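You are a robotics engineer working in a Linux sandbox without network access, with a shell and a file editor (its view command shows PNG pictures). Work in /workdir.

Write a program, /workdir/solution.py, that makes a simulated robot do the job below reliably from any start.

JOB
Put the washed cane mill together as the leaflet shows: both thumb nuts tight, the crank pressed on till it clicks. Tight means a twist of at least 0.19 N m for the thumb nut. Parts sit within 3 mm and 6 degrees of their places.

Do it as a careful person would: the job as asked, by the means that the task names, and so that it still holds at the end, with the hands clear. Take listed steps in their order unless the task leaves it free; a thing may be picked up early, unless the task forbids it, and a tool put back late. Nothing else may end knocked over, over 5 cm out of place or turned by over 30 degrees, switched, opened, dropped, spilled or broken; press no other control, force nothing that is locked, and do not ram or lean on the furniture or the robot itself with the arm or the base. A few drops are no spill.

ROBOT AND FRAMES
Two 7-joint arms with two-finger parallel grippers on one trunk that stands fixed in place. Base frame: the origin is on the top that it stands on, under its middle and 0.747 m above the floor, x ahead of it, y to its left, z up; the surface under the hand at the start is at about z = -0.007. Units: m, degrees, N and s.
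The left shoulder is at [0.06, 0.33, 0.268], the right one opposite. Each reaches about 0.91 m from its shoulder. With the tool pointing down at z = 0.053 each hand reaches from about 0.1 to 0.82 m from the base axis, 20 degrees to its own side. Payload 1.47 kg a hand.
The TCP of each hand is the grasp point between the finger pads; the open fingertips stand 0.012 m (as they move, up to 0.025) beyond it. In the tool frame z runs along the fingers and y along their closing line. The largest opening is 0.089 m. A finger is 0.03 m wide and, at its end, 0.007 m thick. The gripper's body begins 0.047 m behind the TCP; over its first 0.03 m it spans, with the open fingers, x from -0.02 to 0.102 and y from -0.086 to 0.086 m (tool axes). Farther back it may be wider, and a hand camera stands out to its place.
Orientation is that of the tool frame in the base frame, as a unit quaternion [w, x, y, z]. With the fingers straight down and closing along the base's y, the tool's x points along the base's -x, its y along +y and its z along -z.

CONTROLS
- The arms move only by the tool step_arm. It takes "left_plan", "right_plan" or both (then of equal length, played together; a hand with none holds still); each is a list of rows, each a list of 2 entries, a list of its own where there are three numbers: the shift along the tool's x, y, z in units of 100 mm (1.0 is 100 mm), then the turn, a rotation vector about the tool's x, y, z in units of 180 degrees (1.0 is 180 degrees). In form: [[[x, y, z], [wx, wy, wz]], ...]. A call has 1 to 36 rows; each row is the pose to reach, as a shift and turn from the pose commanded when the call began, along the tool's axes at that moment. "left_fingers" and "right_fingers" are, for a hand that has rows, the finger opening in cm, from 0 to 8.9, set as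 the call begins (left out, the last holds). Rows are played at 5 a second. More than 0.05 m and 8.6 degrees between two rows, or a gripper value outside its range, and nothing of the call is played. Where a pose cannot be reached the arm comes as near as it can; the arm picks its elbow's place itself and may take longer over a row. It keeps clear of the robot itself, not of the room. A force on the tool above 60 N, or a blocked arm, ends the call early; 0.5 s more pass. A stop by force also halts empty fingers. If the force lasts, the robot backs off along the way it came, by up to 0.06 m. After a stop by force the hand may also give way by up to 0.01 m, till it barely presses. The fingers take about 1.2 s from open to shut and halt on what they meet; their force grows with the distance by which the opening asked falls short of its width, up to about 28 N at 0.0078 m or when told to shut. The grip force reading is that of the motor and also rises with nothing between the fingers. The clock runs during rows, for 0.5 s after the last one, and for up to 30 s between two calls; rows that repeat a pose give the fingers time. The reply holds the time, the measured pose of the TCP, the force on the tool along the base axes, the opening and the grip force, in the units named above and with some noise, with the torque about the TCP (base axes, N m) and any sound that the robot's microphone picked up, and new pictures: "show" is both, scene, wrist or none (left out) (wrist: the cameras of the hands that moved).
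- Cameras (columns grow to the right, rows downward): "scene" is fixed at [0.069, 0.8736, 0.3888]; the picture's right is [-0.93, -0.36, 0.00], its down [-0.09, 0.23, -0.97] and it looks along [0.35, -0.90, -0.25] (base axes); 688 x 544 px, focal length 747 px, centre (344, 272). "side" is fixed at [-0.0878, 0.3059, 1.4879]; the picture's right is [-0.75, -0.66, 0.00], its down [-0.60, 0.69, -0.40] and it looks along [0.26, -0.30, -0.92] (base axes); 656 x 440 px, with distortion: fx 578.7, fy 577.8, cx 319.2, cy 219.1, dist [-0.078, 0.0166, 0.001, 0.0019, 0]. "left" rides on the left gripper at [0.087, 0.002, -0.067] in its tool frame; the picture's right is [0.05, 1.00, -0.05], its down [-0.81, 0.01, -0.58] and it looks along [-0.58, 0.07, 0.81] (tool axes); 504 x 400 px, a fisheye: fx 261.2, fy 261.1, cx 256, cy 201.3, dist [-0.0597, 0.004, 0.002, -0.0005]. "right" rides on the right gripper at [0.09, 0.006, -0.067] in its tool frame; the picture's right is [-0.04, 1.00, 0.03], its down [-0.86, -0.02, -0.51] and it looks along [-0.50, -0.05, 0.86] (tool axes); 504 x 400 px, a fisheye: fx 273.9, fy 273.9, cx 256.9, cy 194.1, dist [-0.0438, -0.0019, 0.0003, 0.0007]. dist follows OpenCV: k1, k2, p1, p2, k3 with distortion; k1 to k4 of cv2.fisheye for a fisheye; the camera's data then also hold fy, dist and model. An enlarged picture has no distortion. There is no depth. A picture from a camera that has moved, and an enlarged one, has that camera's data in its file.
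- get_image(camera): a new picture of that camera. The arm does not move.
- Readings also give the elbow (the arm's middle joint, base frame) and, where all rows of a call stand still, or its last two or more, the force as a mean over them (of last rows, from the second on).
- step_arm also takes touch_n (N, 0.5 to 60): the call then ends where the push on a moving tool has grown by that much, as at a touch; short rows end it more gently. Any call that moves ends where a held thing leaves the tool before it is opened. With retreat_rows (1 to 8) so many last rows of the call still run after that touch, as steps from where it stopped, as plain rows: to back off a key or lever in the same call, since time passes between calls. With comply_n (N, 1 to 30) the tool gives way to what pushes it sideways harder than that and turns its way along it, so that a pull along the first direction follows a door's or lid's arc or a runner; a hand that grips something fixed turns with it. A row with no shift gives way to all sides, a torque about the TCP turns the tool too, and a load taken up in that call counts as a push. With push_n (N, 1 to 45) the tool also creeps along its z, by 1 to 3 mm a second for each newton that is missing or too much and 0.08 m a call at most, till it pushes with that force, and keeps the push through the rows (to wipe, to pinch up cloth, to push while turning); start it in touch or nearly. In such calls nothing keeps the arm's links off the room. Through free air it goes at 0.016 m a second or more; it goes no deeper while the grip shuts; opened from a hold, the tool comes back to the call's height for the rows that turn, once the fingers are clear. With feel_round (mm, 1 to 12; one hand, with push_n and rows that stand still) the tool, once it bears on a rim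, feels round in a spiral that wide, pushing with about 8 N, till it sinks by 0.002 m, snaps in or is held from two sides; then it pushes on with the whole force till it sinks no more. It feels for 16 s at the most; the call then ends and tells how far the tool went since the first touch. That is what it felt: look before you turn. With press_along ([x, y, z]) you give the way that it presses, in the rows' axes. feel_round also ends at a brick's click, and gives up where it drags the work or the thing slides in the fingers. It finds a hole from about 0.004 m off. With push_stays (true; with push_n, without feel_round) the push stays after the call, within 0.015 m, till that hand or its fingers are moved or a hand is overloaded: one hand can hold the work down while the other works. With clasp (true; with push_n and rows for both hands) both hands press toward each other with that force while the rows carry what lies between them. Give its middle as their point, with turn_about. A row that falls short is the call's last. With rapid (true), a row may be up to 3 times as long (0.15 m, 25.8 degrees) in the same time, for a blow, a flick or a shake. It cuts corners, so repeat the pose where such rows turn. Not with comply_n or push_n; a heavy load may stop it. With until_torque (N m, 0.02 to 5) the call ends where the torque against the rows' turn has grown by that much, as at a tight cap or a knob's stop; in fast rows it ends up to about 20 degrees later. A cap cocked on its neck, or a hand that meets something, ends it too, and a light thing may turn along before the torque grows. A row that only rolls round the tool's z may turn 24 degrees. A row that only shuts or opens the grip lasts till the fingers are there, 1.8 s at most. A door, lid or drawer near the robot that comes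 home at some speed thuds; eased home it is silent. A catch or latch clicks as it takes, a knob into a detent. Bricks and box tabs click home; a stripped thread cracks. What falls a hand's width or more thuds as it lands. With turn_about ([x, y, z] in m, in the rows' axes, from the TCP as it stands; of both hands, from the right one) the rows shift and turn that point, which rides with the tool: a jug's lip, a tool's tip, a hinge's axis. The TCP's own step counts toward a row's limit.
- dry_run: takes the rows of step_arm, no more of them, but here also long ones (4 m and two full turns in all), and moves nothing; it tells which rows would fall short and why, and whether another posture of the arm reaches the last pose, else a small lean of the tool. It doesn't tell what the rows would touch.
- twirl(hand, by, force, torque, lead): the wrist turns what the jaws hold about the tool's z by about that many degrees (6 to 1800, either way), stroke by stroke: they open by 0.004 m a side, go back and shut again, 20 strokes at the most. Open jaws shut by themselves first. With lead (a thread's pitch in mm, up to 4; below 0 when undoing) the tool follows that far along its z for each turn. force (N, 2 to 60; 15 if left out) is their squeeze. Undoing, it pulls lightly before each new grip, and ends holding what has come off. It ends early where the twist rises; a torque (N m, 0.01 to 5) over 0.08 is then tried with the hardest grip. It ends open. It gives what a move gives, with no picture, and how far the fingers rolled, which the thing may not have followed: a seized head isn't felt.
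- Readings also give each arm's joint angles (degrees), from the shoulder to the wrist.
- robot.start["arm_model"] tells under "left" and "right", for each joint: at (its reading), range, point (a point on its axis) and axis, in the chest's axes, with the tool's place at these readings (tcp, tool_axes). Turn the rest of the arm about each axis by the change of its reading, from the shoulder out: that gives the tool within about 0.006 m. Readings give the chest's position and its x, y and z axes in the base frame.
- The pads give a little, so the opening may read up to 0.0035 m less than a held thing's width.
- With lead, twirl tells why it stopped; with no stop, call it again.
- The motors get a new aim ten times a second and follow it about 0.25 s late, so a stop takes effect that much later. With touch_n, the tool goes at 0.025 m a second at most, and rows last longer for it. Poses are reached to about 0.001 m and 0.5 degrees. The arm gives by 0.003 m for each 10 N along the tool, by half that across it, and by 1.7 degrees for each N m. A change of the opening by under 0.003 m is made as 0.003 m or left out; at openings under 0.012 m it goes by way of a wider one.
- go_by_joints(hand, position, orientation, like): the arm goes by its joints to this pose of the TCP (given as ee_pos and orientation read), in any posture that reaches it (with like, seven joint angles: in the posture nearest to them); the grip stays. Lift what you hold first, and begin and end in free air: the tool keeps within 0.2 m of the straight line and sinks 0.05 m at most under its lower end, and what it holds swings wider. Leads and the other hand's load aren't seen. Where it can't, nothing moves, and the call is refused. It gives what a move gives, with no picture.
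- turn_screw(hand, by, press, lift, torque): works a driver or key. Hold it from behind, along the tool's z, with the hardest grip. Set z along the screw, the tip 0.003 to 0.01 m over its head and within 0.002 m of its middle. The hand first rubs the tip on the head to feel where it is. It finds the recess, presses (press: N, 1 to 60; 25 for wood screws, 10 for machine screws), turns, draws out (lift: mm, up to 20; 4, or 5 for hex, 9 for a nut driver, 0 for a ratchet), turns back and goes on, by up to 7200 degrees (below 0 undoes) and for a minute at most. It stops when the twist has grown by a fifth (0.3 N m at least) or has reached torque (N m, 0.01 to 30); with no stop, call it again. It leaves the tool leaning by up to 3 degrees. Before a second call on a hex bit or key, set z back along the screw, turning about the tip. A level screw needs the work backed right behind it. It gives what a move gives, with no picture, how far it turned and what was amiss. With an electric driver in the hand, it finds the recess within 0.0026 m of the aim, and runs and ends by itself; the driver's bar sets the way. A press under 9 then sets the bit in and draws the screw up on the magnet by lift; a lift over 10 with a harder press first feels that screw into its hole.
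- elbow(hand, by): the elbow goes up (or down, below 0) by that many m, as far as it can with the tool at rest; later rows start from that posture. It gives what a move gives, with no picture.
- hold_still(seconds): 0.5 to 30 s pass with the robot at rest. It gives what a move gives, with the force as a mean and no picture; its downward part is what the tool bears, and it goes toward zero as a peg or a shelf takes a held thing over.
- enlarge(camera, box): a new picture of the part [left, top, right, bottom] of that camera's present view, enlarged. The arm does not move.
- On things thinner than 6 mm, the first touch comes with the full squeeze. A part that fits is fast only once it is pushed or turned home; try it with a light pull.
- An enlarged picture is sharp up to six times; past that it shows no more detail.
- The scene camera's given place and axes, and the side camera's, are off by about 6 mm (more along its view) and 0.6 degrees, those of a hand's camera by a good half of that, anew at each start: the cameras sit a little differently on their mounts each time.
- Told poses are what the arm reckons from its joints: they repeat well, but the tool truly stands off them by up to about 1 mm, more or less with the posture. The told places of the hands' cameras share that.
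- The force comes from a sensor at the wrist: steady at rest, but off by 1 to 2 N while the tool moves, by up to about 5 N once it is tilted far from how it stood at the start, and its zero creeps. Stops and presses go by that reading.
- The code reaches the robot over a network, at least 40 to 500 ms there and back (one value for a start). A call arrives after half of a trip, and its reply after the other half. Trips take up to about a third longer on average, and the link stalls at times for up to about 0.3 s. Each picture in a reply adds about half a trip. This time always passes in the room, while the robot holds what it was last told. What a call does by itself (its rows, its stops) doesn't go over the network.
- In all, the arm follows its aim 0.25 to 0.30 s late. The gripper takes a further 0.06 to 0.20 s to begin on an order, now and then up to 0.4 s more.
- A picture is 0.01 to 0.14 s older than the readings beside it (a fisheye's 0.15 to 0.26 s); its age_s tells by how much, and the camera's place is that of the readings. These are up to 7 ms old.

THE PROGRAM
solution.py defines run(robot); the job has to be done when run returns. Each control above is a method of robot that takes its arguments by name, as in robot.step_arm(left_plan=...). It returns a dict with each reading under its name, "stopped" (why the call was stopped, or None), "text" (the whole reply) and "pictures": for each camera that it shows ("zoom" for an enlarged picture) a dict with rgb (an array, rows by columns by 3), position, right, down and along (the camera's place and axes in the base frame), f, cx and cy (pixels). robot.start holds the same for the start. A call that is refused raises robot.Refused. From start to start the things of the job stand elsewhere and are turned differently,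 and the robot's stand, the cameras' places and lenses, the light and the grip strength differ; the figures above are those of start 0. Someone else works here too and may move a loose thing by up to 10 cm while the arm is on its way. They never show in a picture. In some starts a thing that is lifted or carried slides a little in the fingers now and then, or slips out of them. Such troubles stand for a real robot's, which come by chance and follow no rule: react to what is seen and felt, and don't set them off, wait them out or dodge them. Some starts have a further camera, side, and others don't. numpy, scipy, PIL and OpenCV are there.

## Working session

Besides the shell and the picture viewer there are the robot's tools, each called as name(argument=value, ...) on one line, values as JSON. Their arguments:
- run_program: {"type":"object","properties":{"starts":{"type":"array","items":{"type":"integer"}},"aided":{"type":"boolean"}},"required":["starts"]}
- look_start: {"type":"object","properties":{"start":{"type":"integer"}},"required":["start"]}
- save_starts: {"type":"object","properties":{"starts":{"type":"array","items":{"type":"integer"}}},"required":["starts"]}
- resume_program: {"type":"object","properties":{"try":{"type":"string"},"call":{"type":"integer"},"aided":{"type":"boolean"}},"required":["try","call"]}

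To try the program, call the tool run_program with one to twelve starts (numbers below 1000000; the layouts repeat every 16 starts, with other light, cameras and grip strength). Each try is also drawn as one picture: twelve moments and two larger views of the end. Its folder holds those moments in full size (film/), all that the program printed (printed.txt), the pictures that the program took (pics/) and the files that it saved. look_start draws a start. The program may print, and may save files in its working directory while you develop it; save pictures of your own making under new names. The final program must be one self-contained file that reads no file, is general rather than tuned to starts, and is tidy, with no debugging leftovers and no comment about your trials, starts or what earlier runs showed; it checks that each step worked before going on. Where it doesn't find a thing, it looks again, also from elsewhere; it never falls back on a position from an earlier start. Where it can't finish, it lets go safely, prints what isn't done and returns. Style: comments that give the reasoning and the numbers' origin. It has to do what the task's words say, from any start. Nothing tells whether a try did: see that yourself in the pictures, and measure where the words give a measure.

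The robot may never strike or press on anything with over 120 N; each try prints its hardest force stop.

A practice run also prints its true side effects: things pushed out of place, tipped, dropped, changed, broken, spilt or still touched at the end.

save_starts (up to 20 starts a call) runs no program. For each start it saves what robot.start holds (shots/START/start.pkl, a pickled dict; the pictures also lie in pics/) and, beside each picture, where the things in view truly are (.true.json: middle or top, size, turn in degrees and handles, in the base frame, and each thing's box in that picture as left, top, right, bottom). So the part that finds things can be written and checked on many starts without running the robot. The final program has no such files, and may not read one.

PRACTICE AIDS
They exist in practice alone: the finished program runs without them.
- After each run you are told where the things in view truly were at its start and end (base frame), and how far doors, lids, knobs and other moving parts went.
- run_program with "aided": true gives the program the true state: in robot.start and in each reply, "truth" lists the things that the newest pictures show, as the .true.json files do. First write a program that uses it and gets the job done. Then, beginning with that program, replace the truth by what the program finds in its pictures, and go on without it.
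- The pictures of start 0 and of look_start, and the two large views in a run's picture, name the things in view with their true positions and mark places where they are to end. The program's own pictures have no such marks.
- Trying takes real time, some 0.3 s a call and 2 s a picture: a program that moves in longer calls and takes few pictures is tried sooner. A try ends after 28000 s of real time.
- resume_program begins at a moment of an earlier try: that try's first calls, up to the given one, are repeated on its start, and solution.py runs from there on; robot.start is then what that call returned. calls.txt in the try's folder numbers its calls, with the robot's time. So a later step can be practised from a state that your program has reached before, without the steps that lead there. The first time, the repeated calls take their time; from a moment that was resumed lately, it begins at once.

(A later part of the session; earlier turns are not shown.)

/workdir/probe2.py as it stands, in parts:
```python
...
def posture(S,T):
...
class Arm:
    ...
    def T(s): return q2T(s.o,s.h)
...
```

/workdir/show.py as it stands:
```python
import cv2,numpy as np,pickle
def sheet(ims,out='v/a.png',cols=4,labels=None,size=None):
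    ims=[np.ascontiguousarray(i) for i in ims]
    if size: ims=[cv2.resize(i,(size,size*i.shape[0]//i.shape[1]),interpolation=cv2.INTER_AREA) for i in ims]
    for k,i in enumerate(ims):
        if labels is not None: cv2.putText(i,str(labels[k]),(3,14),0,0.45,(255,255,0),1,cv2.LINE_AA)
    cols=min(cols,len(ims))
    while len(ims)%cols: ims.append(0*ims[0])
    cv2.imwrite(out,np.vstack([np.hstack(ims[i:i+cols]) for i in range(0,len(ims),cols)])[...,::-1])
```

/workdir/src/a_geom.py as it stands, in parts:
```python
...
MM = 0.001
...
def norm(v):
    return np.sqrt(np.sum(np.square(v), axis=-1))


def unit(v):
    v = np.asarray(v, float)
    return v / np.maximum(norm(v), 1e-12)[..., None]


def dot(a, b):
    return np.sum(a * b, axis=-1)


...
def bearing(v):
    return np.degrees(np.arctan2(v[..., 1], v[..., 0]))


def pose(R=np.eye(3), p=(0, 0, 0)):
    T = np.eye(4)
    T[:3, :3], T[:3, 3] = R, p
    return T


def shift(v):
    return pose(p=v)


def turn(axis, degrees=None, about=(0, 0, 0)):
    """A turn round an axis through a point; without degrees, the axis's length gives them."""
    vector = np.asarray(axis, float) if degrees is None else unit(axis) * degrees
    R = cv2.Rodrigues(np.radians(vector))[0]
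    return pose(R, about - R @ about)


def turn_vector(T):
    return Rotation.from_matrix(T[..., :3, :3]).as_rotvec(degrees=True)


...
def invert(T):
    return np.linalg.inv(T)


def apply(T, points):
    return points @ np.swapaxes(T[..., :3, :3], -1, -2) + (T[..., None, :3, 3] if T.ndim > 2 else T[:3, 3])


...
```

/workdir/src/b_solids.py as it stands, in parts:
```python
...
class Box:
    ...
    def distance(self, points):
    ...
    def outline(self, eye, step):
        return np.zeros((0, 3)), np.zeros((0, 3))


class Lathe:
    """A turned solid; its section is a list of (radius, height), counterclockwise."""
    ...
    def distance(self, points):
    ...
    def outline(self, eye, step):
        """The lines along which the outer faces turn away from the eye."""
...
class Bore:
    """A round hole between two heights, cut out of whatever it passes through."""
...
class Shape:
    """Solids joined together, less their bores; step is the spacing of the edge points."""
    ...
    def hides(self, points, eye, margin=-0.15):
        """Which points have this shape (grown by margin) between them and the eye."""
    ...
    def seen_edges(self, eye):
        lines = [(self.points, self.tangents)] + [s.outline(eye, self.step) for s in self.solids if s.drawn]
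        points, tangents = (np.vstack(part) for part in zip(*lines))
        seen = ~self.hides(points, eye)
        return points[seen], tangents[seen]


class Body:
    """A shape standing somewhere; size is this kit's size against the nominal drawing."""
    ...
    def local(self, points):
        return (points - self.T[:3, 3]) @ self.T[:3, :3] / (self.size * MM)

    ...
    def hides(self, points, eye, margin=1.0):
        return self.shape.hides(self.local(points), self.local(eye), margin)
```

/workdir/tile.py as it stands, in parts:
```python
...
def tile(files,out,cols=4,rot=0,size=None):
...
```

View /workdir/v/b.png

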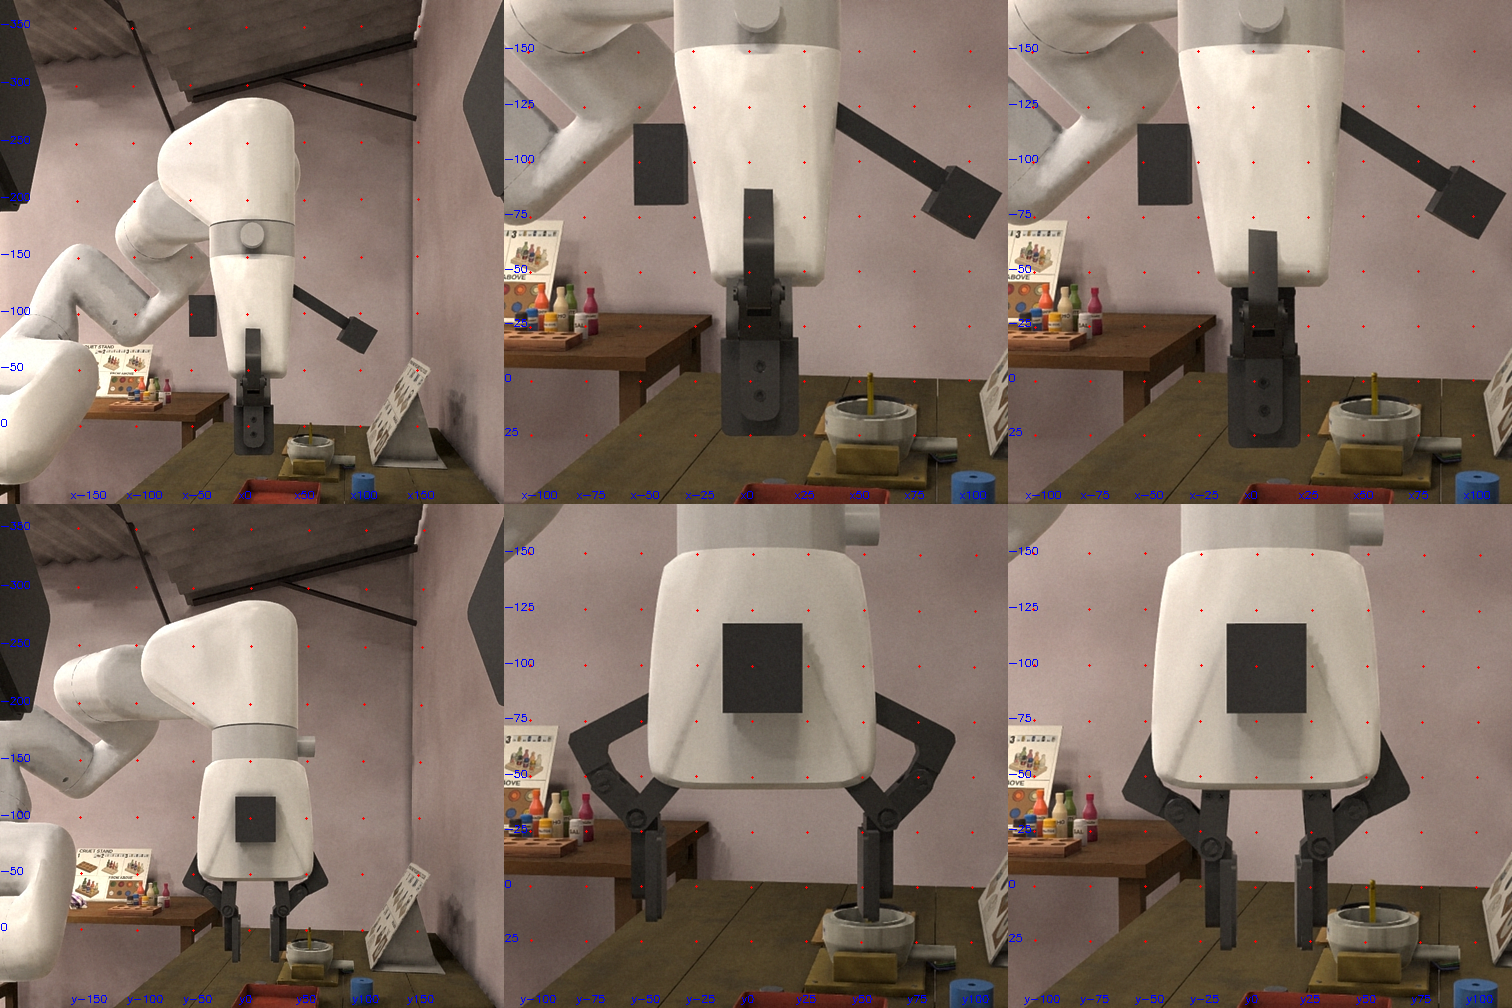

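View /workdir/v/a.png

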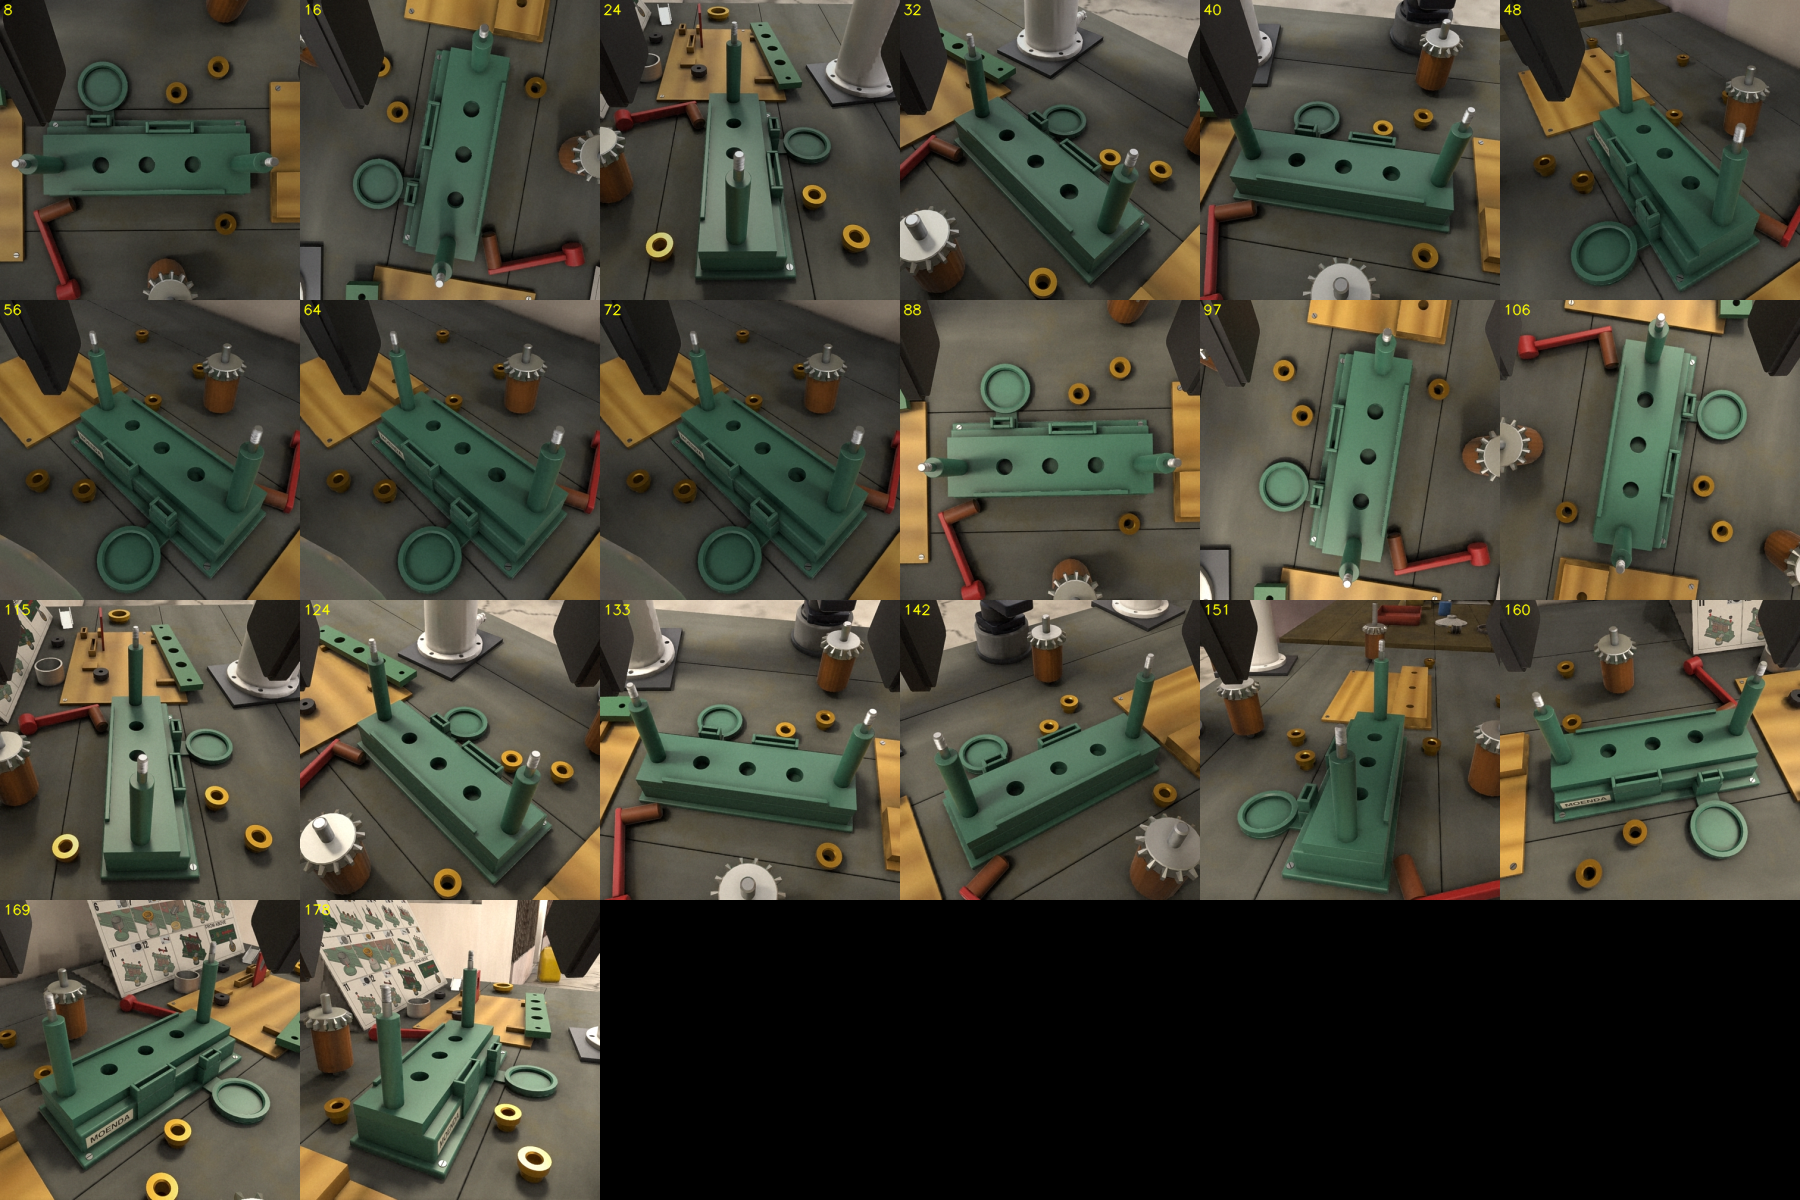

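```bash
cd /workdir
cat > devlib.py <<'EOF'
import json,glob,cv2,numpy as np,pickle,os
from show import sheet
np.set_printoptions(precision=2,suppress=True,linewidth=170)
def loadpic(f):
    f=f.rsplit('.',1)[0] if f.endswith(('.png','.json')) else f
    c=json.load(open(f+'.json'));c={k:(np.array(v) if isinstance(v,list) else v) for k,v in c.items()};c['rgb']=cv2.imread(f+'.png')[...,::-1].copy();return c
def ray(c,u,v,rot=True):
    if rot:u,v=503-u,503-v
    d=c['along']+c['right']*(u-c['cx'])/c['f']+c['down']*(v-c['cy'])/c['f'];return d/np.linalg.norm(d)
def tri(obs):
    A=np.zeros((3,3));b=np.zeros(3)
    for c,u,v in obs:
        d=ray(c,u,v);M=np.eye(3)-np.outer(d,d);A+=M;b+=M@c['position']
    return np.linalg.solve(A,b)
def onz(c,u,v,z):
    d=ray(c,u,v);return c['position']+d*(z-c['position'][2])/d[2]
def src(upto='z'):
    return ''.join(open(f).read() for f in sorted(glob.glob('/workdir/src/*.py')) if os.path.basename(f)[0]<=upto)
EOF
python3 - <<'EOF'
from devlib import *
exec(src())
P=lambda n:loadpic(f'runs/005_start0/pics/{n:03d}_zoom')
a,b=P(20),P(26)
pts=dict(h0=(1628,752,116,256),h1=(1701,763,188,266),h2=(1773,775,261,276),fl=(1532,787,12,284),fr=(1856,838,352,337),bl=(1546,694,50,209),stud=(1876,798,362,196),seat=(1757,898,241,437),
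w0=(1619,801,101,302),w2=(1693,831,173,329),s0=(1750,835,238,339),s2=(1784,858,272,361),lip0=(1587,697,83,211),lip1=(1829,737,316,243),ffr=(1851,857,349,388),ffl=(1542,810,15,335),board=(1927,645,401,195))
Q={k:tri([(a,v[0]-1512,v[1]-504),(b,v[2],v[3])]) for k,v in pts.items()}
M=shift([*Q['h1'][:2],-0.007])@turn(Z,bearing(Q['h2']-Q['h0']));print(M[:3,3]*1000,bearing(M[:3,0]))
L=lambda p:apply(invert(M),p)*1000/1.025
for k in Q:print(k,L(Q[k]))
c=P(29)
print('right board');
for n,(u,v,z) in dict(c0=(867,193,-.001),c1=(833,432,-.001),c2=(531,384,-.001),blk0=(670,195,.008),blk1=(695,229,.008),h0=(733,211,.011),h1=(798,237,.011),k0=(832,197,.011),k1=(864,220,.011),r0=(830,241,.008),r1=(852,254,.008),b0=(586,339,.008),b1=(600,341,.008),b2=(771,368,.008),b3=(783,370,.008)).items():print(n,L(onz(c,u-504,v,z)))
print('leaf',[L(onz(c,u-504,v,-.007)) for u,v in((620,72),(910,120))])
print('top',[L(onz(c,u-504,v,.02)) for u,v in((552,405),(615,405),(680,406),(746,407),(809,407))])
c=P(38); K=[onz(c,u-504,v-504,z)*1000/1.025 for u,v,z in((633,562,.007),(698,548,.007),(714,619,.007),(650,634,.007),(668,623,.013),(690,619,.013),(733,933,.009),(756,928,.009),(588,903,.003),(600,957,.003),(721,875,.003),(730,931,.003))]
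o=(K[1]+K[2])/2;zz=unit((K[0]-K[1])*[1,1,0]);xx=unit((K[7]-K[5])*[1,1,0]);print('crank',o*1.025,xx,zz,[(round((k-o)@xx,1),round((k-o)@zz,1)) for k in K])
EOF
```

```text
[ 329.42 -142.46   -7.  ] -99.15470409035714
h0 [-54.98  -0.39  44.7 ]
h1 [-0.    0.   44.51]
h2 [54.48 -0.39 46.04]
fl [-119.44  -36.7    49.39]
fr [122.33 -36.89  47.28]
bl [-121.16   33.08   43.78]
stud [106.42   0.19 153.21]
seat [  57.76 -105.08    4.19]
w0 [-55.73 -37.62  43.  ]
w2 [  1.93 -50.67  47.49]
s0 [ 45.15 -48.09  39.83]
s2 [ 71.73 -60.7   43.63]
lip0 [-92.43  35.24  44.07]
lip1 [91.27 34.05 45.73]
ffr [129.62 -59.2    4.08]
ffl [-127.8   -60.14    5.24]
board [165.96 125.45   0.87]
right board
c0 [434.14 123.04   5.85]
c1 [437.12 -90.43   5.85]
c2 [167.03 -89.86   5.85]
blk0 [264.2   93.19  14.63]
blk1 [290.07  67.56  14.63]
h0 [320.24  87.73  17.56]
h1 [378.63  74.41  17.56]
k0 [402.07 112.76  17.56]
k1 [432.19  97.57  17.56]
r0 [406.75  75.45  14.63]
r1 [427.25  67.32  14.63]
b0 [212.12 -40.65  14.63]
b1 [224.3  -40.49  14.63]
b2 [373.45 -40.62  14.63]
b3 [383.94 -40.72  14.63]
leaf [array([199.07, 197.17,  -0.  ]), array([463.75, 195.2 ,  -0.  ])]
top [array([197.3 , -95.91,  26.34]), array([249.03, -87.81,  26.34]), array([302.55, -80.26,  26.34]), array([356.93, -72.59,  26.34]), array([408.74, -64.47,  26.34])]
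crank [ 478.48 -283.83    7.  ] [-0.98 -0.21 -0.  ] [-0.22  0.98  0.  ] [(np.float64(-12.1), np.float64(21.9)), (np.float64(-12.2), np.float64(0.0)), (np.float64(12.2), np.float64(-0.0)), (np.float64(12.7), np.float64(21.4)), (np.float64(12.0), np.float64(14.6)), (np.float64(12.2), np.float64(7.5)), (np.float64(111.9), np.float64(15.4)), (np.float64(111.9), np.float64(8.1)), (np.float64(93.6), np.float64(59.2)), (np.float64(111.1), np.float64(58.8)), (np.float64(93.9), np.float64(15.6)), (np.float64(111.8), np.float64(16.6))]
```

```bash
cd /workdir; cat > src/d_vision.py <<'EOF'
# ----------------------------------------------------------------------------
# Fitting a shape's edges to enlarged (and so undistorted) pictures
# ----------------------------------------------------------------------------

# Brightness and two colour differences: brass on pine differs in colour more than in brightness.
OPPONENT = np.array([[0.33, 0.34, 0.33], [0.7, -0.7, 0.0], [0.3, 0.3, -0.6]], np.float32)
FAINTEST_EDGE = 4.0     # grey levels; just above what the grain leaves after smoothing


class View:
    """An enlarged picture, the camera's pose, and the hand's own parts that stand in its way."""

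    def __init__(self, picture, T, screens=()):
        self.rgb, self.f = picture["rgb"], picture["f"]
        self.centre = np.array([picture["cx"], picture["cy"]]) - 0.5
        self.T, self.screens = T, list(screens)

    @property
    def eye(self):
        return self.T[:3, 3]

    def project(self, points):
        q = (points - self.eye) @ self.T[:3, :3]
        return self.centre + self.f * q[..., :2] / np.maximum(q[..., 2:], 1e-3)

    def shows(self, points, border=4):
        uv = self.project(points)
        return np.all((uv > border) & (uv < np.array(self.rgb.shape[1::-1]) - 1 - border), axis=-1)

    def pixels_per_metre(self, points):
        return self.f / ((points - self.eye) @ self.T[:3, 2])

    def on_level(self, uv, z):
        rays = np.column_stack([(uv - self.centre) / self.f, np.ones(len(uv))]) @ self.T[:3, :3].T
        return self.eye + rays * ((z - self.eye[2]) / np.minimum(rays[:, 2:], -0.2))

    def visible(self, points, others):
        seen = self.shows(points)
        if seen.any():
            # Only bodies near the line of sight can hide anything.
            middle = points[seen].mean(0)
            spread, line = norm(points[seen] - middle).max(), self.eye - middle
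            for body in (*self.screens, *others):
                along = np.clip((body.middle - middle) @ line / (line @ line), 0, 1)
                if seen.any() and norm(body.middle - middle - along * line) < body.radius + spread:
                    seen[seen] = ~body.hides(points[seen], self.eye)
        return seen

    def edges_of(self, body, others):
        """Edge points of the body (in its own frame) that this picture ought to show."""
        points, tangents = body.shape.seen_edges(body.local(self.eye))
        world = body.world(points)
        across = norm(np.cross(tangents @ body.T[:3, :3].T, unit(world - self.eye))) > 0.3
        seen = across & self.visible(world, others)
        return points[seen], tangents[seen]

    def find_edges(self, points, tangents, reach):
        """Looks across each predicted edge for the real one, within reach (m).

        Gives the offsets in pixels, their contrast, and how an offset changes as its point moves."""
        uv, scale = self.project(points), self.pixels_per_metre(points)
        along = unit(self.project(points + 1e-4 * tangents) - uv)
        across = along[:, ::-1] * [1, -1]
        span = max(3.0, reach * np.median(scale))
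        step, blur = span / 9, max(1.0, span / 12)
        side = 2 * blur
        grid = (uv[:, None, None] + across[:, None, None] * (np.arange(-11, 12) * step)[:, None]
                + along[:, None, None] * np.array([-side, 0, side])[:, None, None])
        u0, v0 = np.maximum(grid.min((0, 1, 2)) - 3 * blur, 0).astype(int)
        u1, v1 = np.maximum(grid.max((0, 1, 2)) + 3 * blur, 0).astype(int) + 2
        crop = self.rgb[v0:v1, u0:u1]
        if not crop.size:
            return np.zeros(len(uv)), np.zeros(len(uv)), np.zeros((len(uv), 3))
        image = cv2.GaussianBlur(cv2.transform(crop.astype(np.float32), OPPONENT), (0, 0), blur)
        strip = cv2.remap(image, (grid - [u0, v0]).reshape(len(uv), -1, 2).astype(np.float32), None,
                          cv2.INTER_LINEAR, borderMode=cv2.BORDER_REPLICATE).reshape(len(uv), 3, 23, 3)
        # A step of height h, blurred, has the slope h / (2.5 blur). Edges that run over 30 degrees off cancel out.
        rise = norm((strip[:, :, 2:] - strip[:, :, :-2]).mean(1)) / (2 * step)
        skew = norm(strip[:, 2, 1:-1] - strip[:, 0, 1:-1]) / (2 * side)
        left, mid, right = rise[:, :-2], rise[:, 1:-1], rise[:, 2:]
        contrast = np.sqrt(np.maximum(mid ** 2 - 3 * skew[:, 1:-1] ** 2, 0)) * 2.5 * blur
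        contrast *= (mid >= left) & (mid > right) & (contrast > FAINTEST_EDGE)
        offset = (np.arange(-9, 10) + 0.5 * (right - left) / np.maximum(2 * mid - left - right, 1e-6)) * step
        best = np.argmax(contrast / (contrast + 15) * np.exp(-(np.arange(-9, 10) / 8) ** 2), axis=1)
        rows = np.arange(len(uv))
        slope = np.column_stack([across, -dot(across, uv - self.centre) / self.f]) * scale[:, None]
        return np.clip(offset[rows, best], -span, span), contrast[rows, best], slope @ self.T[:3, :3].T


def fit(body, views, others=(), reach=0.004, give=(0.01,) * 3, lean=(10.0,) * 3, axes=np.eye(3)):
    """Moves the body so that its edges lie on those in the pictures; returns the share of them that do.

    give (m) and lean (degrees), along and round `axes`, say how far the first guess may be off."""
    guess, pivot = body.T, body.middle
    stiffness = 1 / np.r_[give, np.radians(lean)] ** 2
    reaches = [reach * 0.6 ** i for i in range(9) if reach * 0.6 ** i > 0.0007] + [0.0005, 0.0005]
    edges, seen_at = [], None
    body.support = body.seen = 0
    for reach in reaches:
        if seen_at is None or norm(apply(body.T - seen_at, body.shape.hull[::20] * MM)).max() > 0.002:
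            edges, seen_at = [(v, *v.edges_of(body, others)) for v in views], body.T
        rows = []
        for view, points, tangents in edges:
            if len(points) > 5:
                world = body.world(points)
                offset, contrast, slope = view.find_edges(world, tangents @ body.T[:3, :3].T, reach)
                # An edge is good to half a pixel, and the drawing to 0.1 mm.
                scale = view.pixels_per_metre(world)
                noise = np.hypot(0.5, 0.0001 * scale)
                J = np.hstack([slope @ axes, np.cross(world - body.middle, slope) @ axes])
                rows.append(np.column_stack([J / noise[:, None], offset / noise, contrast,
                                             np.maximum(reach * scale / noise, 4)]))
        if not rows:
            return 0.0
        rows = np.vstack(rows)
        J, (offset, contrast, limit) = rows[:, :6], rows[:, 6:].T
        gone = np.r_[(body.middle - pivot) @ axes, np.radians(turn_vector(body.T @ invert(guess))) @ axes]
        move = np.zeros(6)
        for tight in (1.2, 0.8, 0.6, 0.6):
            weight = contrast / (contrast + 10) * np.maximum(1 - ((offset - J @ move) / (tight * limit)) ** 2, 0) ** 2
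            # Neighbouring points err together, and coarse rounds are less sure than fine ones.
            weight *= 0.2 * (4 / limit) ** 2
            information = (J.T * weight) @ J
            move = np.linalg.solve(information + np.diag(stiffness), (J.T * weight) @ offset - stiffness * gone)
        body.T = shift(axes @ move[:3]) @ turn(axes @ np.degrees(move[3:]), about=body.middle) @ body.T
        body.support = float(np.mean((contrast > 0) & (np.abs(offset - J @ move) < 2.5)))
        body.seen, body.information = len(rows), information
    return body.support


EOF
cat > dimfit.py <<'EOF'
from devlib import *
exec(src('d'))
def camT(c):
    u,_,vt=np.linalg.svd(np.array([c['right'],c['down'],c['along']]).T);return pose(u@vt,c['position'])
def draw(view,bodies,others=(),rot=True,col=(255,0,255)):
    im=view.rgb.copy()
    for b in bodies:
        p,t=view.edges_of(b,others)
        for u,v in view.project(b.world(p)): cv2.circle(im,(int(u*16),int(v*16)),12,col,-1,cv2.LINE_AA,4)
    return im[::-1,::-1] if rot else im
def all_edges(sh,eye):
    L=[s.edges(sh.step) for s in (*sh.solids,*sh.bores) if s.drawn]+[s.outline(eye,sh.step) for s in sh.solids if s.drawn]
    return [np.vstack(x) for x in zip(*L)]
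class Raw:
    def __init__(s,solids,bores=(),step=2.0): s.solids,s.bores,s.step=solids,bores,step
def dimfit(build,dims,groups,size,reaches=(2,1.2,0.8,0.5,0.5),fixed=(),give=0.01,lean=5,others=lambda g:(),prior=2.0):
    """groups: list of [T, views]; build(Shape, dims)"""
    from types import SimpleNamespace as NS
    names=[k for k in dims if k not in fixed];n=len(names)
    for reach in reaches:
        sh=build(Shape,NS(**dims)); pert=[build(Raw,NS(**{**dims,k:dims[k]+1e-5})) for k in names]
        rows=[];meta=[]
        for gi,g in enumerate(groups):
            b=Body(sh,g[0],size if np.isscalar(size) else size[gi])
            for v in g[1]:
                eye=b.local(v.eye);p,t=all_edges(sh,eye);w=b.world(p);tw=t@b.T[:3,:3].T
                ok=v.shows(w)&(norm(np.cross(tw,unit(w-v.eye)))>0.3)&(sh.distance(p)>-0.2)
                if ok.sum()<6:continue
                ok[ok]=~sh.hides(p[ok],eye)&v.visible(w[ok],others(gi))
                if ok.sum()<6:continue
                off,con,sl=v.find_edges(w[ok],tw[ok],reach*MM);sc=v.pixels_per_metre(w[ok]);noise=np.hypot(.5,1e-4*sc)
                J=np.zeros((ok.sum(),n+6*len(groups)),np.float32)
                for k,s2 in enumerate(pert):
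                    p2=all_edges(s2,eye)[0]
                    if len(p2)==len(p): J[:,k]=dot(sl,b.world(p2[ok])-w[ok])/1e-5
                J[:,n+6*gi:n+6*gi+6]=np.hstack([sl*MM,np.cross(w[ok]-b.middle,sl)*np.pi/180])
                rows.append(J/noise[:,None].astype('f'));meta.append(np.column_stack([off/noise,con,np.maximum(reach*MM*sc/noise,4)]))
        J=np.vstack(rows);off,con,lim=np.vstack(meta).T;x=np.zeros(J.shape[1])
        for tight in(1.2,.8,.6,.6):
            w=con/(con+10)*np.maximum(1-((off-J@x)/(tight*lim))**2,0)**2*0.2*(4/lim)**2
            H=(J.T*w)@J+np.diag(np.r_[np.ones(n)/prior**2,np.tile(np.r_[[(MM/give)**2]*3,[lean**-2.]*3],len(groups))]);x=np.linalg.solve(H,(J.T*w)@off)
        for k,d in zip(names,x):dims[k]+=d
        for gi,g in enumerate(groups):
            m=x[n+6*gi:n+6*gi+6];g[0]=shift(m[:3]*MM)@turn(m[3:],about=Body(sh,g[0],size if np.isscalar(size) else size[gi]).middle)@g[0]
    sd=np.sqrt(np.diag(np.linalg.inv(H)))
    print('support',np.mean((con>0)&(abs(off)<2.5)).round(2),', '.join(f'{k}={dims[k]:.2f}'+('?' if s>.15 else '') for k,s in zip(names,sd)))
    return build(Shape,NS(**dims))
def fingers(T,w):
    w*=1000;tip=12+np.sqrt(55**2-(w/2-9)**2)-42
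    return [Body(Shape([Box((-19,19),(w/2-3,w/2+25),(tip-75,tip+4),turn(Z,a))],step=8),T) for a in(0,180)]
EOF
cat > fit_mill.py <<'EOF'
from dimfit import *
D=pickle.load(open('runs/009_start0/data.pkl','rb'))
def slot(x,y,hx,hy,wall,z0,z1):
    return [Box((x-hx-wall,x+hx+wall),(y-hy-wall,y+hy+wall),(0,z1))],[Slot((x-hx,x+hx),(y-hy,y+hy),(z0,z1))]
class Slot:
    def __init__(s,x,y,z): s.edges=Box(x,y,z).edges;s.distance=Box(x,y,(z[0],z[1]+1)).distance;s.drawn=True
def build(S,d):
    a,b=slot(d.wx,d.wy,d.whx,d.why,d.ww,25,d.wz);c,e=slot(d.sx,d.sy,d.shx,d.shy,d.sw,25,d.sz)
    return S([Box((-d.tx,d.tx),(d.ty0,d.ty1),(0,d.tz)),Box((-d.fx,d.fx),(d.fy0,d.fy1),(d.z0,d.fz)),Box((-d.mx,d.mx),(d.my0,d.my1),(0,d.mz)),Box((-d.lx,d.lx),(d.ly0,d.ly1),(25,d.lz)),*a,*c,
       Lathe([(0,d.z0),(d.ro,d.z0),(d.ro,d.rz),(d.rc,d.rz),(d.ri,d.rcz),(d.ri,d.rf),(0,d.rf)],shift((d.cx,d.cy,0)))]+
       [Lathe([(0,d.tz),(d.pr,d.tz),(d.pr,d.pz),(d.sr,d.pz),(d.sr,d.stc),(d.src,d.st),(0,d.st)],shift((s*d.px,0,0))) for s in(-1,1)],
       [Bore(d.hr,d.hz,d.tz,s*d.hx) for s in(-1,0,1)]+b+e,step=3.0)
dims=dict(tx=121.1,ty0=-36.1,ty1=35.1,tz=46.01,fx=128.1,fy0=-59.1,fy1=42.1,fz=4.1,z0=0.01,mx=122.1,my0=-51.1,my1=36.1,mz=30.1,lx=91.5,ly0=31.1,ly1=36.1,lz=48.1,wx=-27.1,wy=-43.5,whx=25.1,why=3.3,ww=3.5,wz=45.1,
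 sx=58.1,sy=-54.1,shx=9.5,shy=3.3,sw=3.5,sz=41.1,cx=58.1,cy=-104.1,ro=32.5,rz=10.1,rc=27.1,rcz=8.5,ri=26.1,rf=3.1,pr=9.5,pz=132.1,sr=4.1,stc=152.1,src=3.1,st=153.2,px=106.3,hr=10.01,hz=33.1,hx=54.0)
from types import SimpleNamespace as NS
if __name__=='__main__':
    sh=build(Shape,NS(**dims));groups=[];meta=[]
    import time;t=time.time()
    for i,d in enumerate(D):
        if d['name']=='millall' and i not in(64,72):
            vs=[View(e['pic'],camT(d['pic']),fingers(e['T'],e['w'])) for e in D[i:i+7]]
            b=Body(sh,shift([.3294,-.1425,-.007])@turn(Z,-99),1.025);s=fit(b,vs[:1],reach=0.012,lean=(1,1,2));s2=fit(b,vs,reach=0.003,lean=(1,1,2))
            groups.append([b.T,vs]);meta.append(i)
    print(time.time()-t)
    sh=dimfit(build,dims,groups,1.025,(3,2,2,1.2,1.2,.8,.5,.5),fixed=('hx','tz'))
    pickle.dump((dims,[g[0] for g in groups],meta),open('mill_fit.pkl','wb'))
    sheet([draw(groups[g][1][k],[Body(sh,groups[g][0],1.025)]) for g,k in((16,0),(15,4),(16,2),(14,3),(12,1),(17,5))],cols=3)
EOF
export OPENBLAS_NUM_THREADS=1; time python3 fit_mill.py
```

```text
Still running in the background as job /tmp/bash_jobs.1000/e290700ba710 (pid 1762).
```

View /workdir/v/a.png

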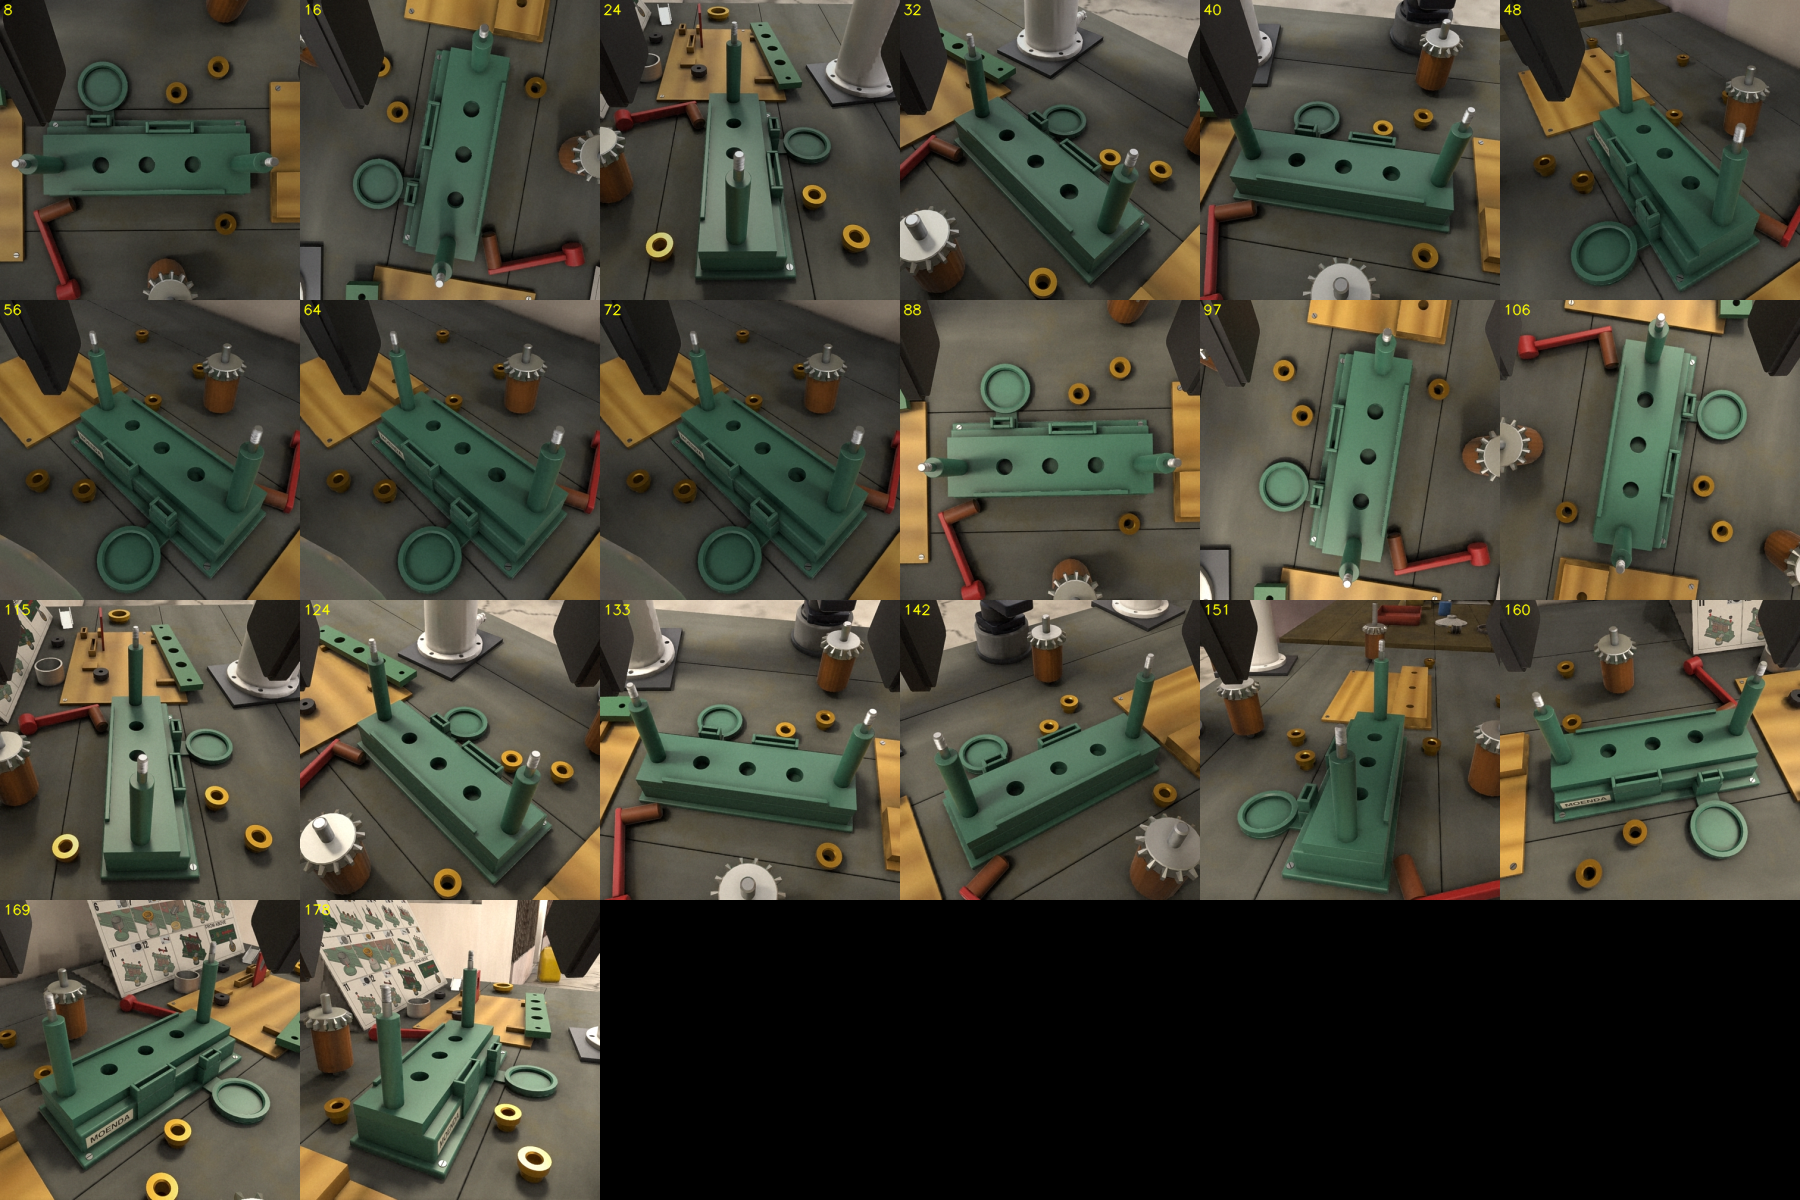

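```bash
cd /workdir; ls; cat /tmp/bash_jobs.1000/e290700ba710/stdout; cat /tmp/bash_jobs.1000/e290700ba710/stderr; cat /tmp/bash_jobs.1000/e290700ba710/rc; ps aux | grep python | head
```

```text
devlib.py
dimfit.py
fit_mill.py
mosaic.py
pics
probe2.py
probe_base.py
runs
shots
show.py
solution.py
src
start0
survey_probe.py
tile.py
v
agent     1913  0.0  0.0   4320  2652 ?        S    01:37   0:00 grep pythoncat: /tmp/bash_jobs.1000/e290700ba710/rc: No such file or directory
```

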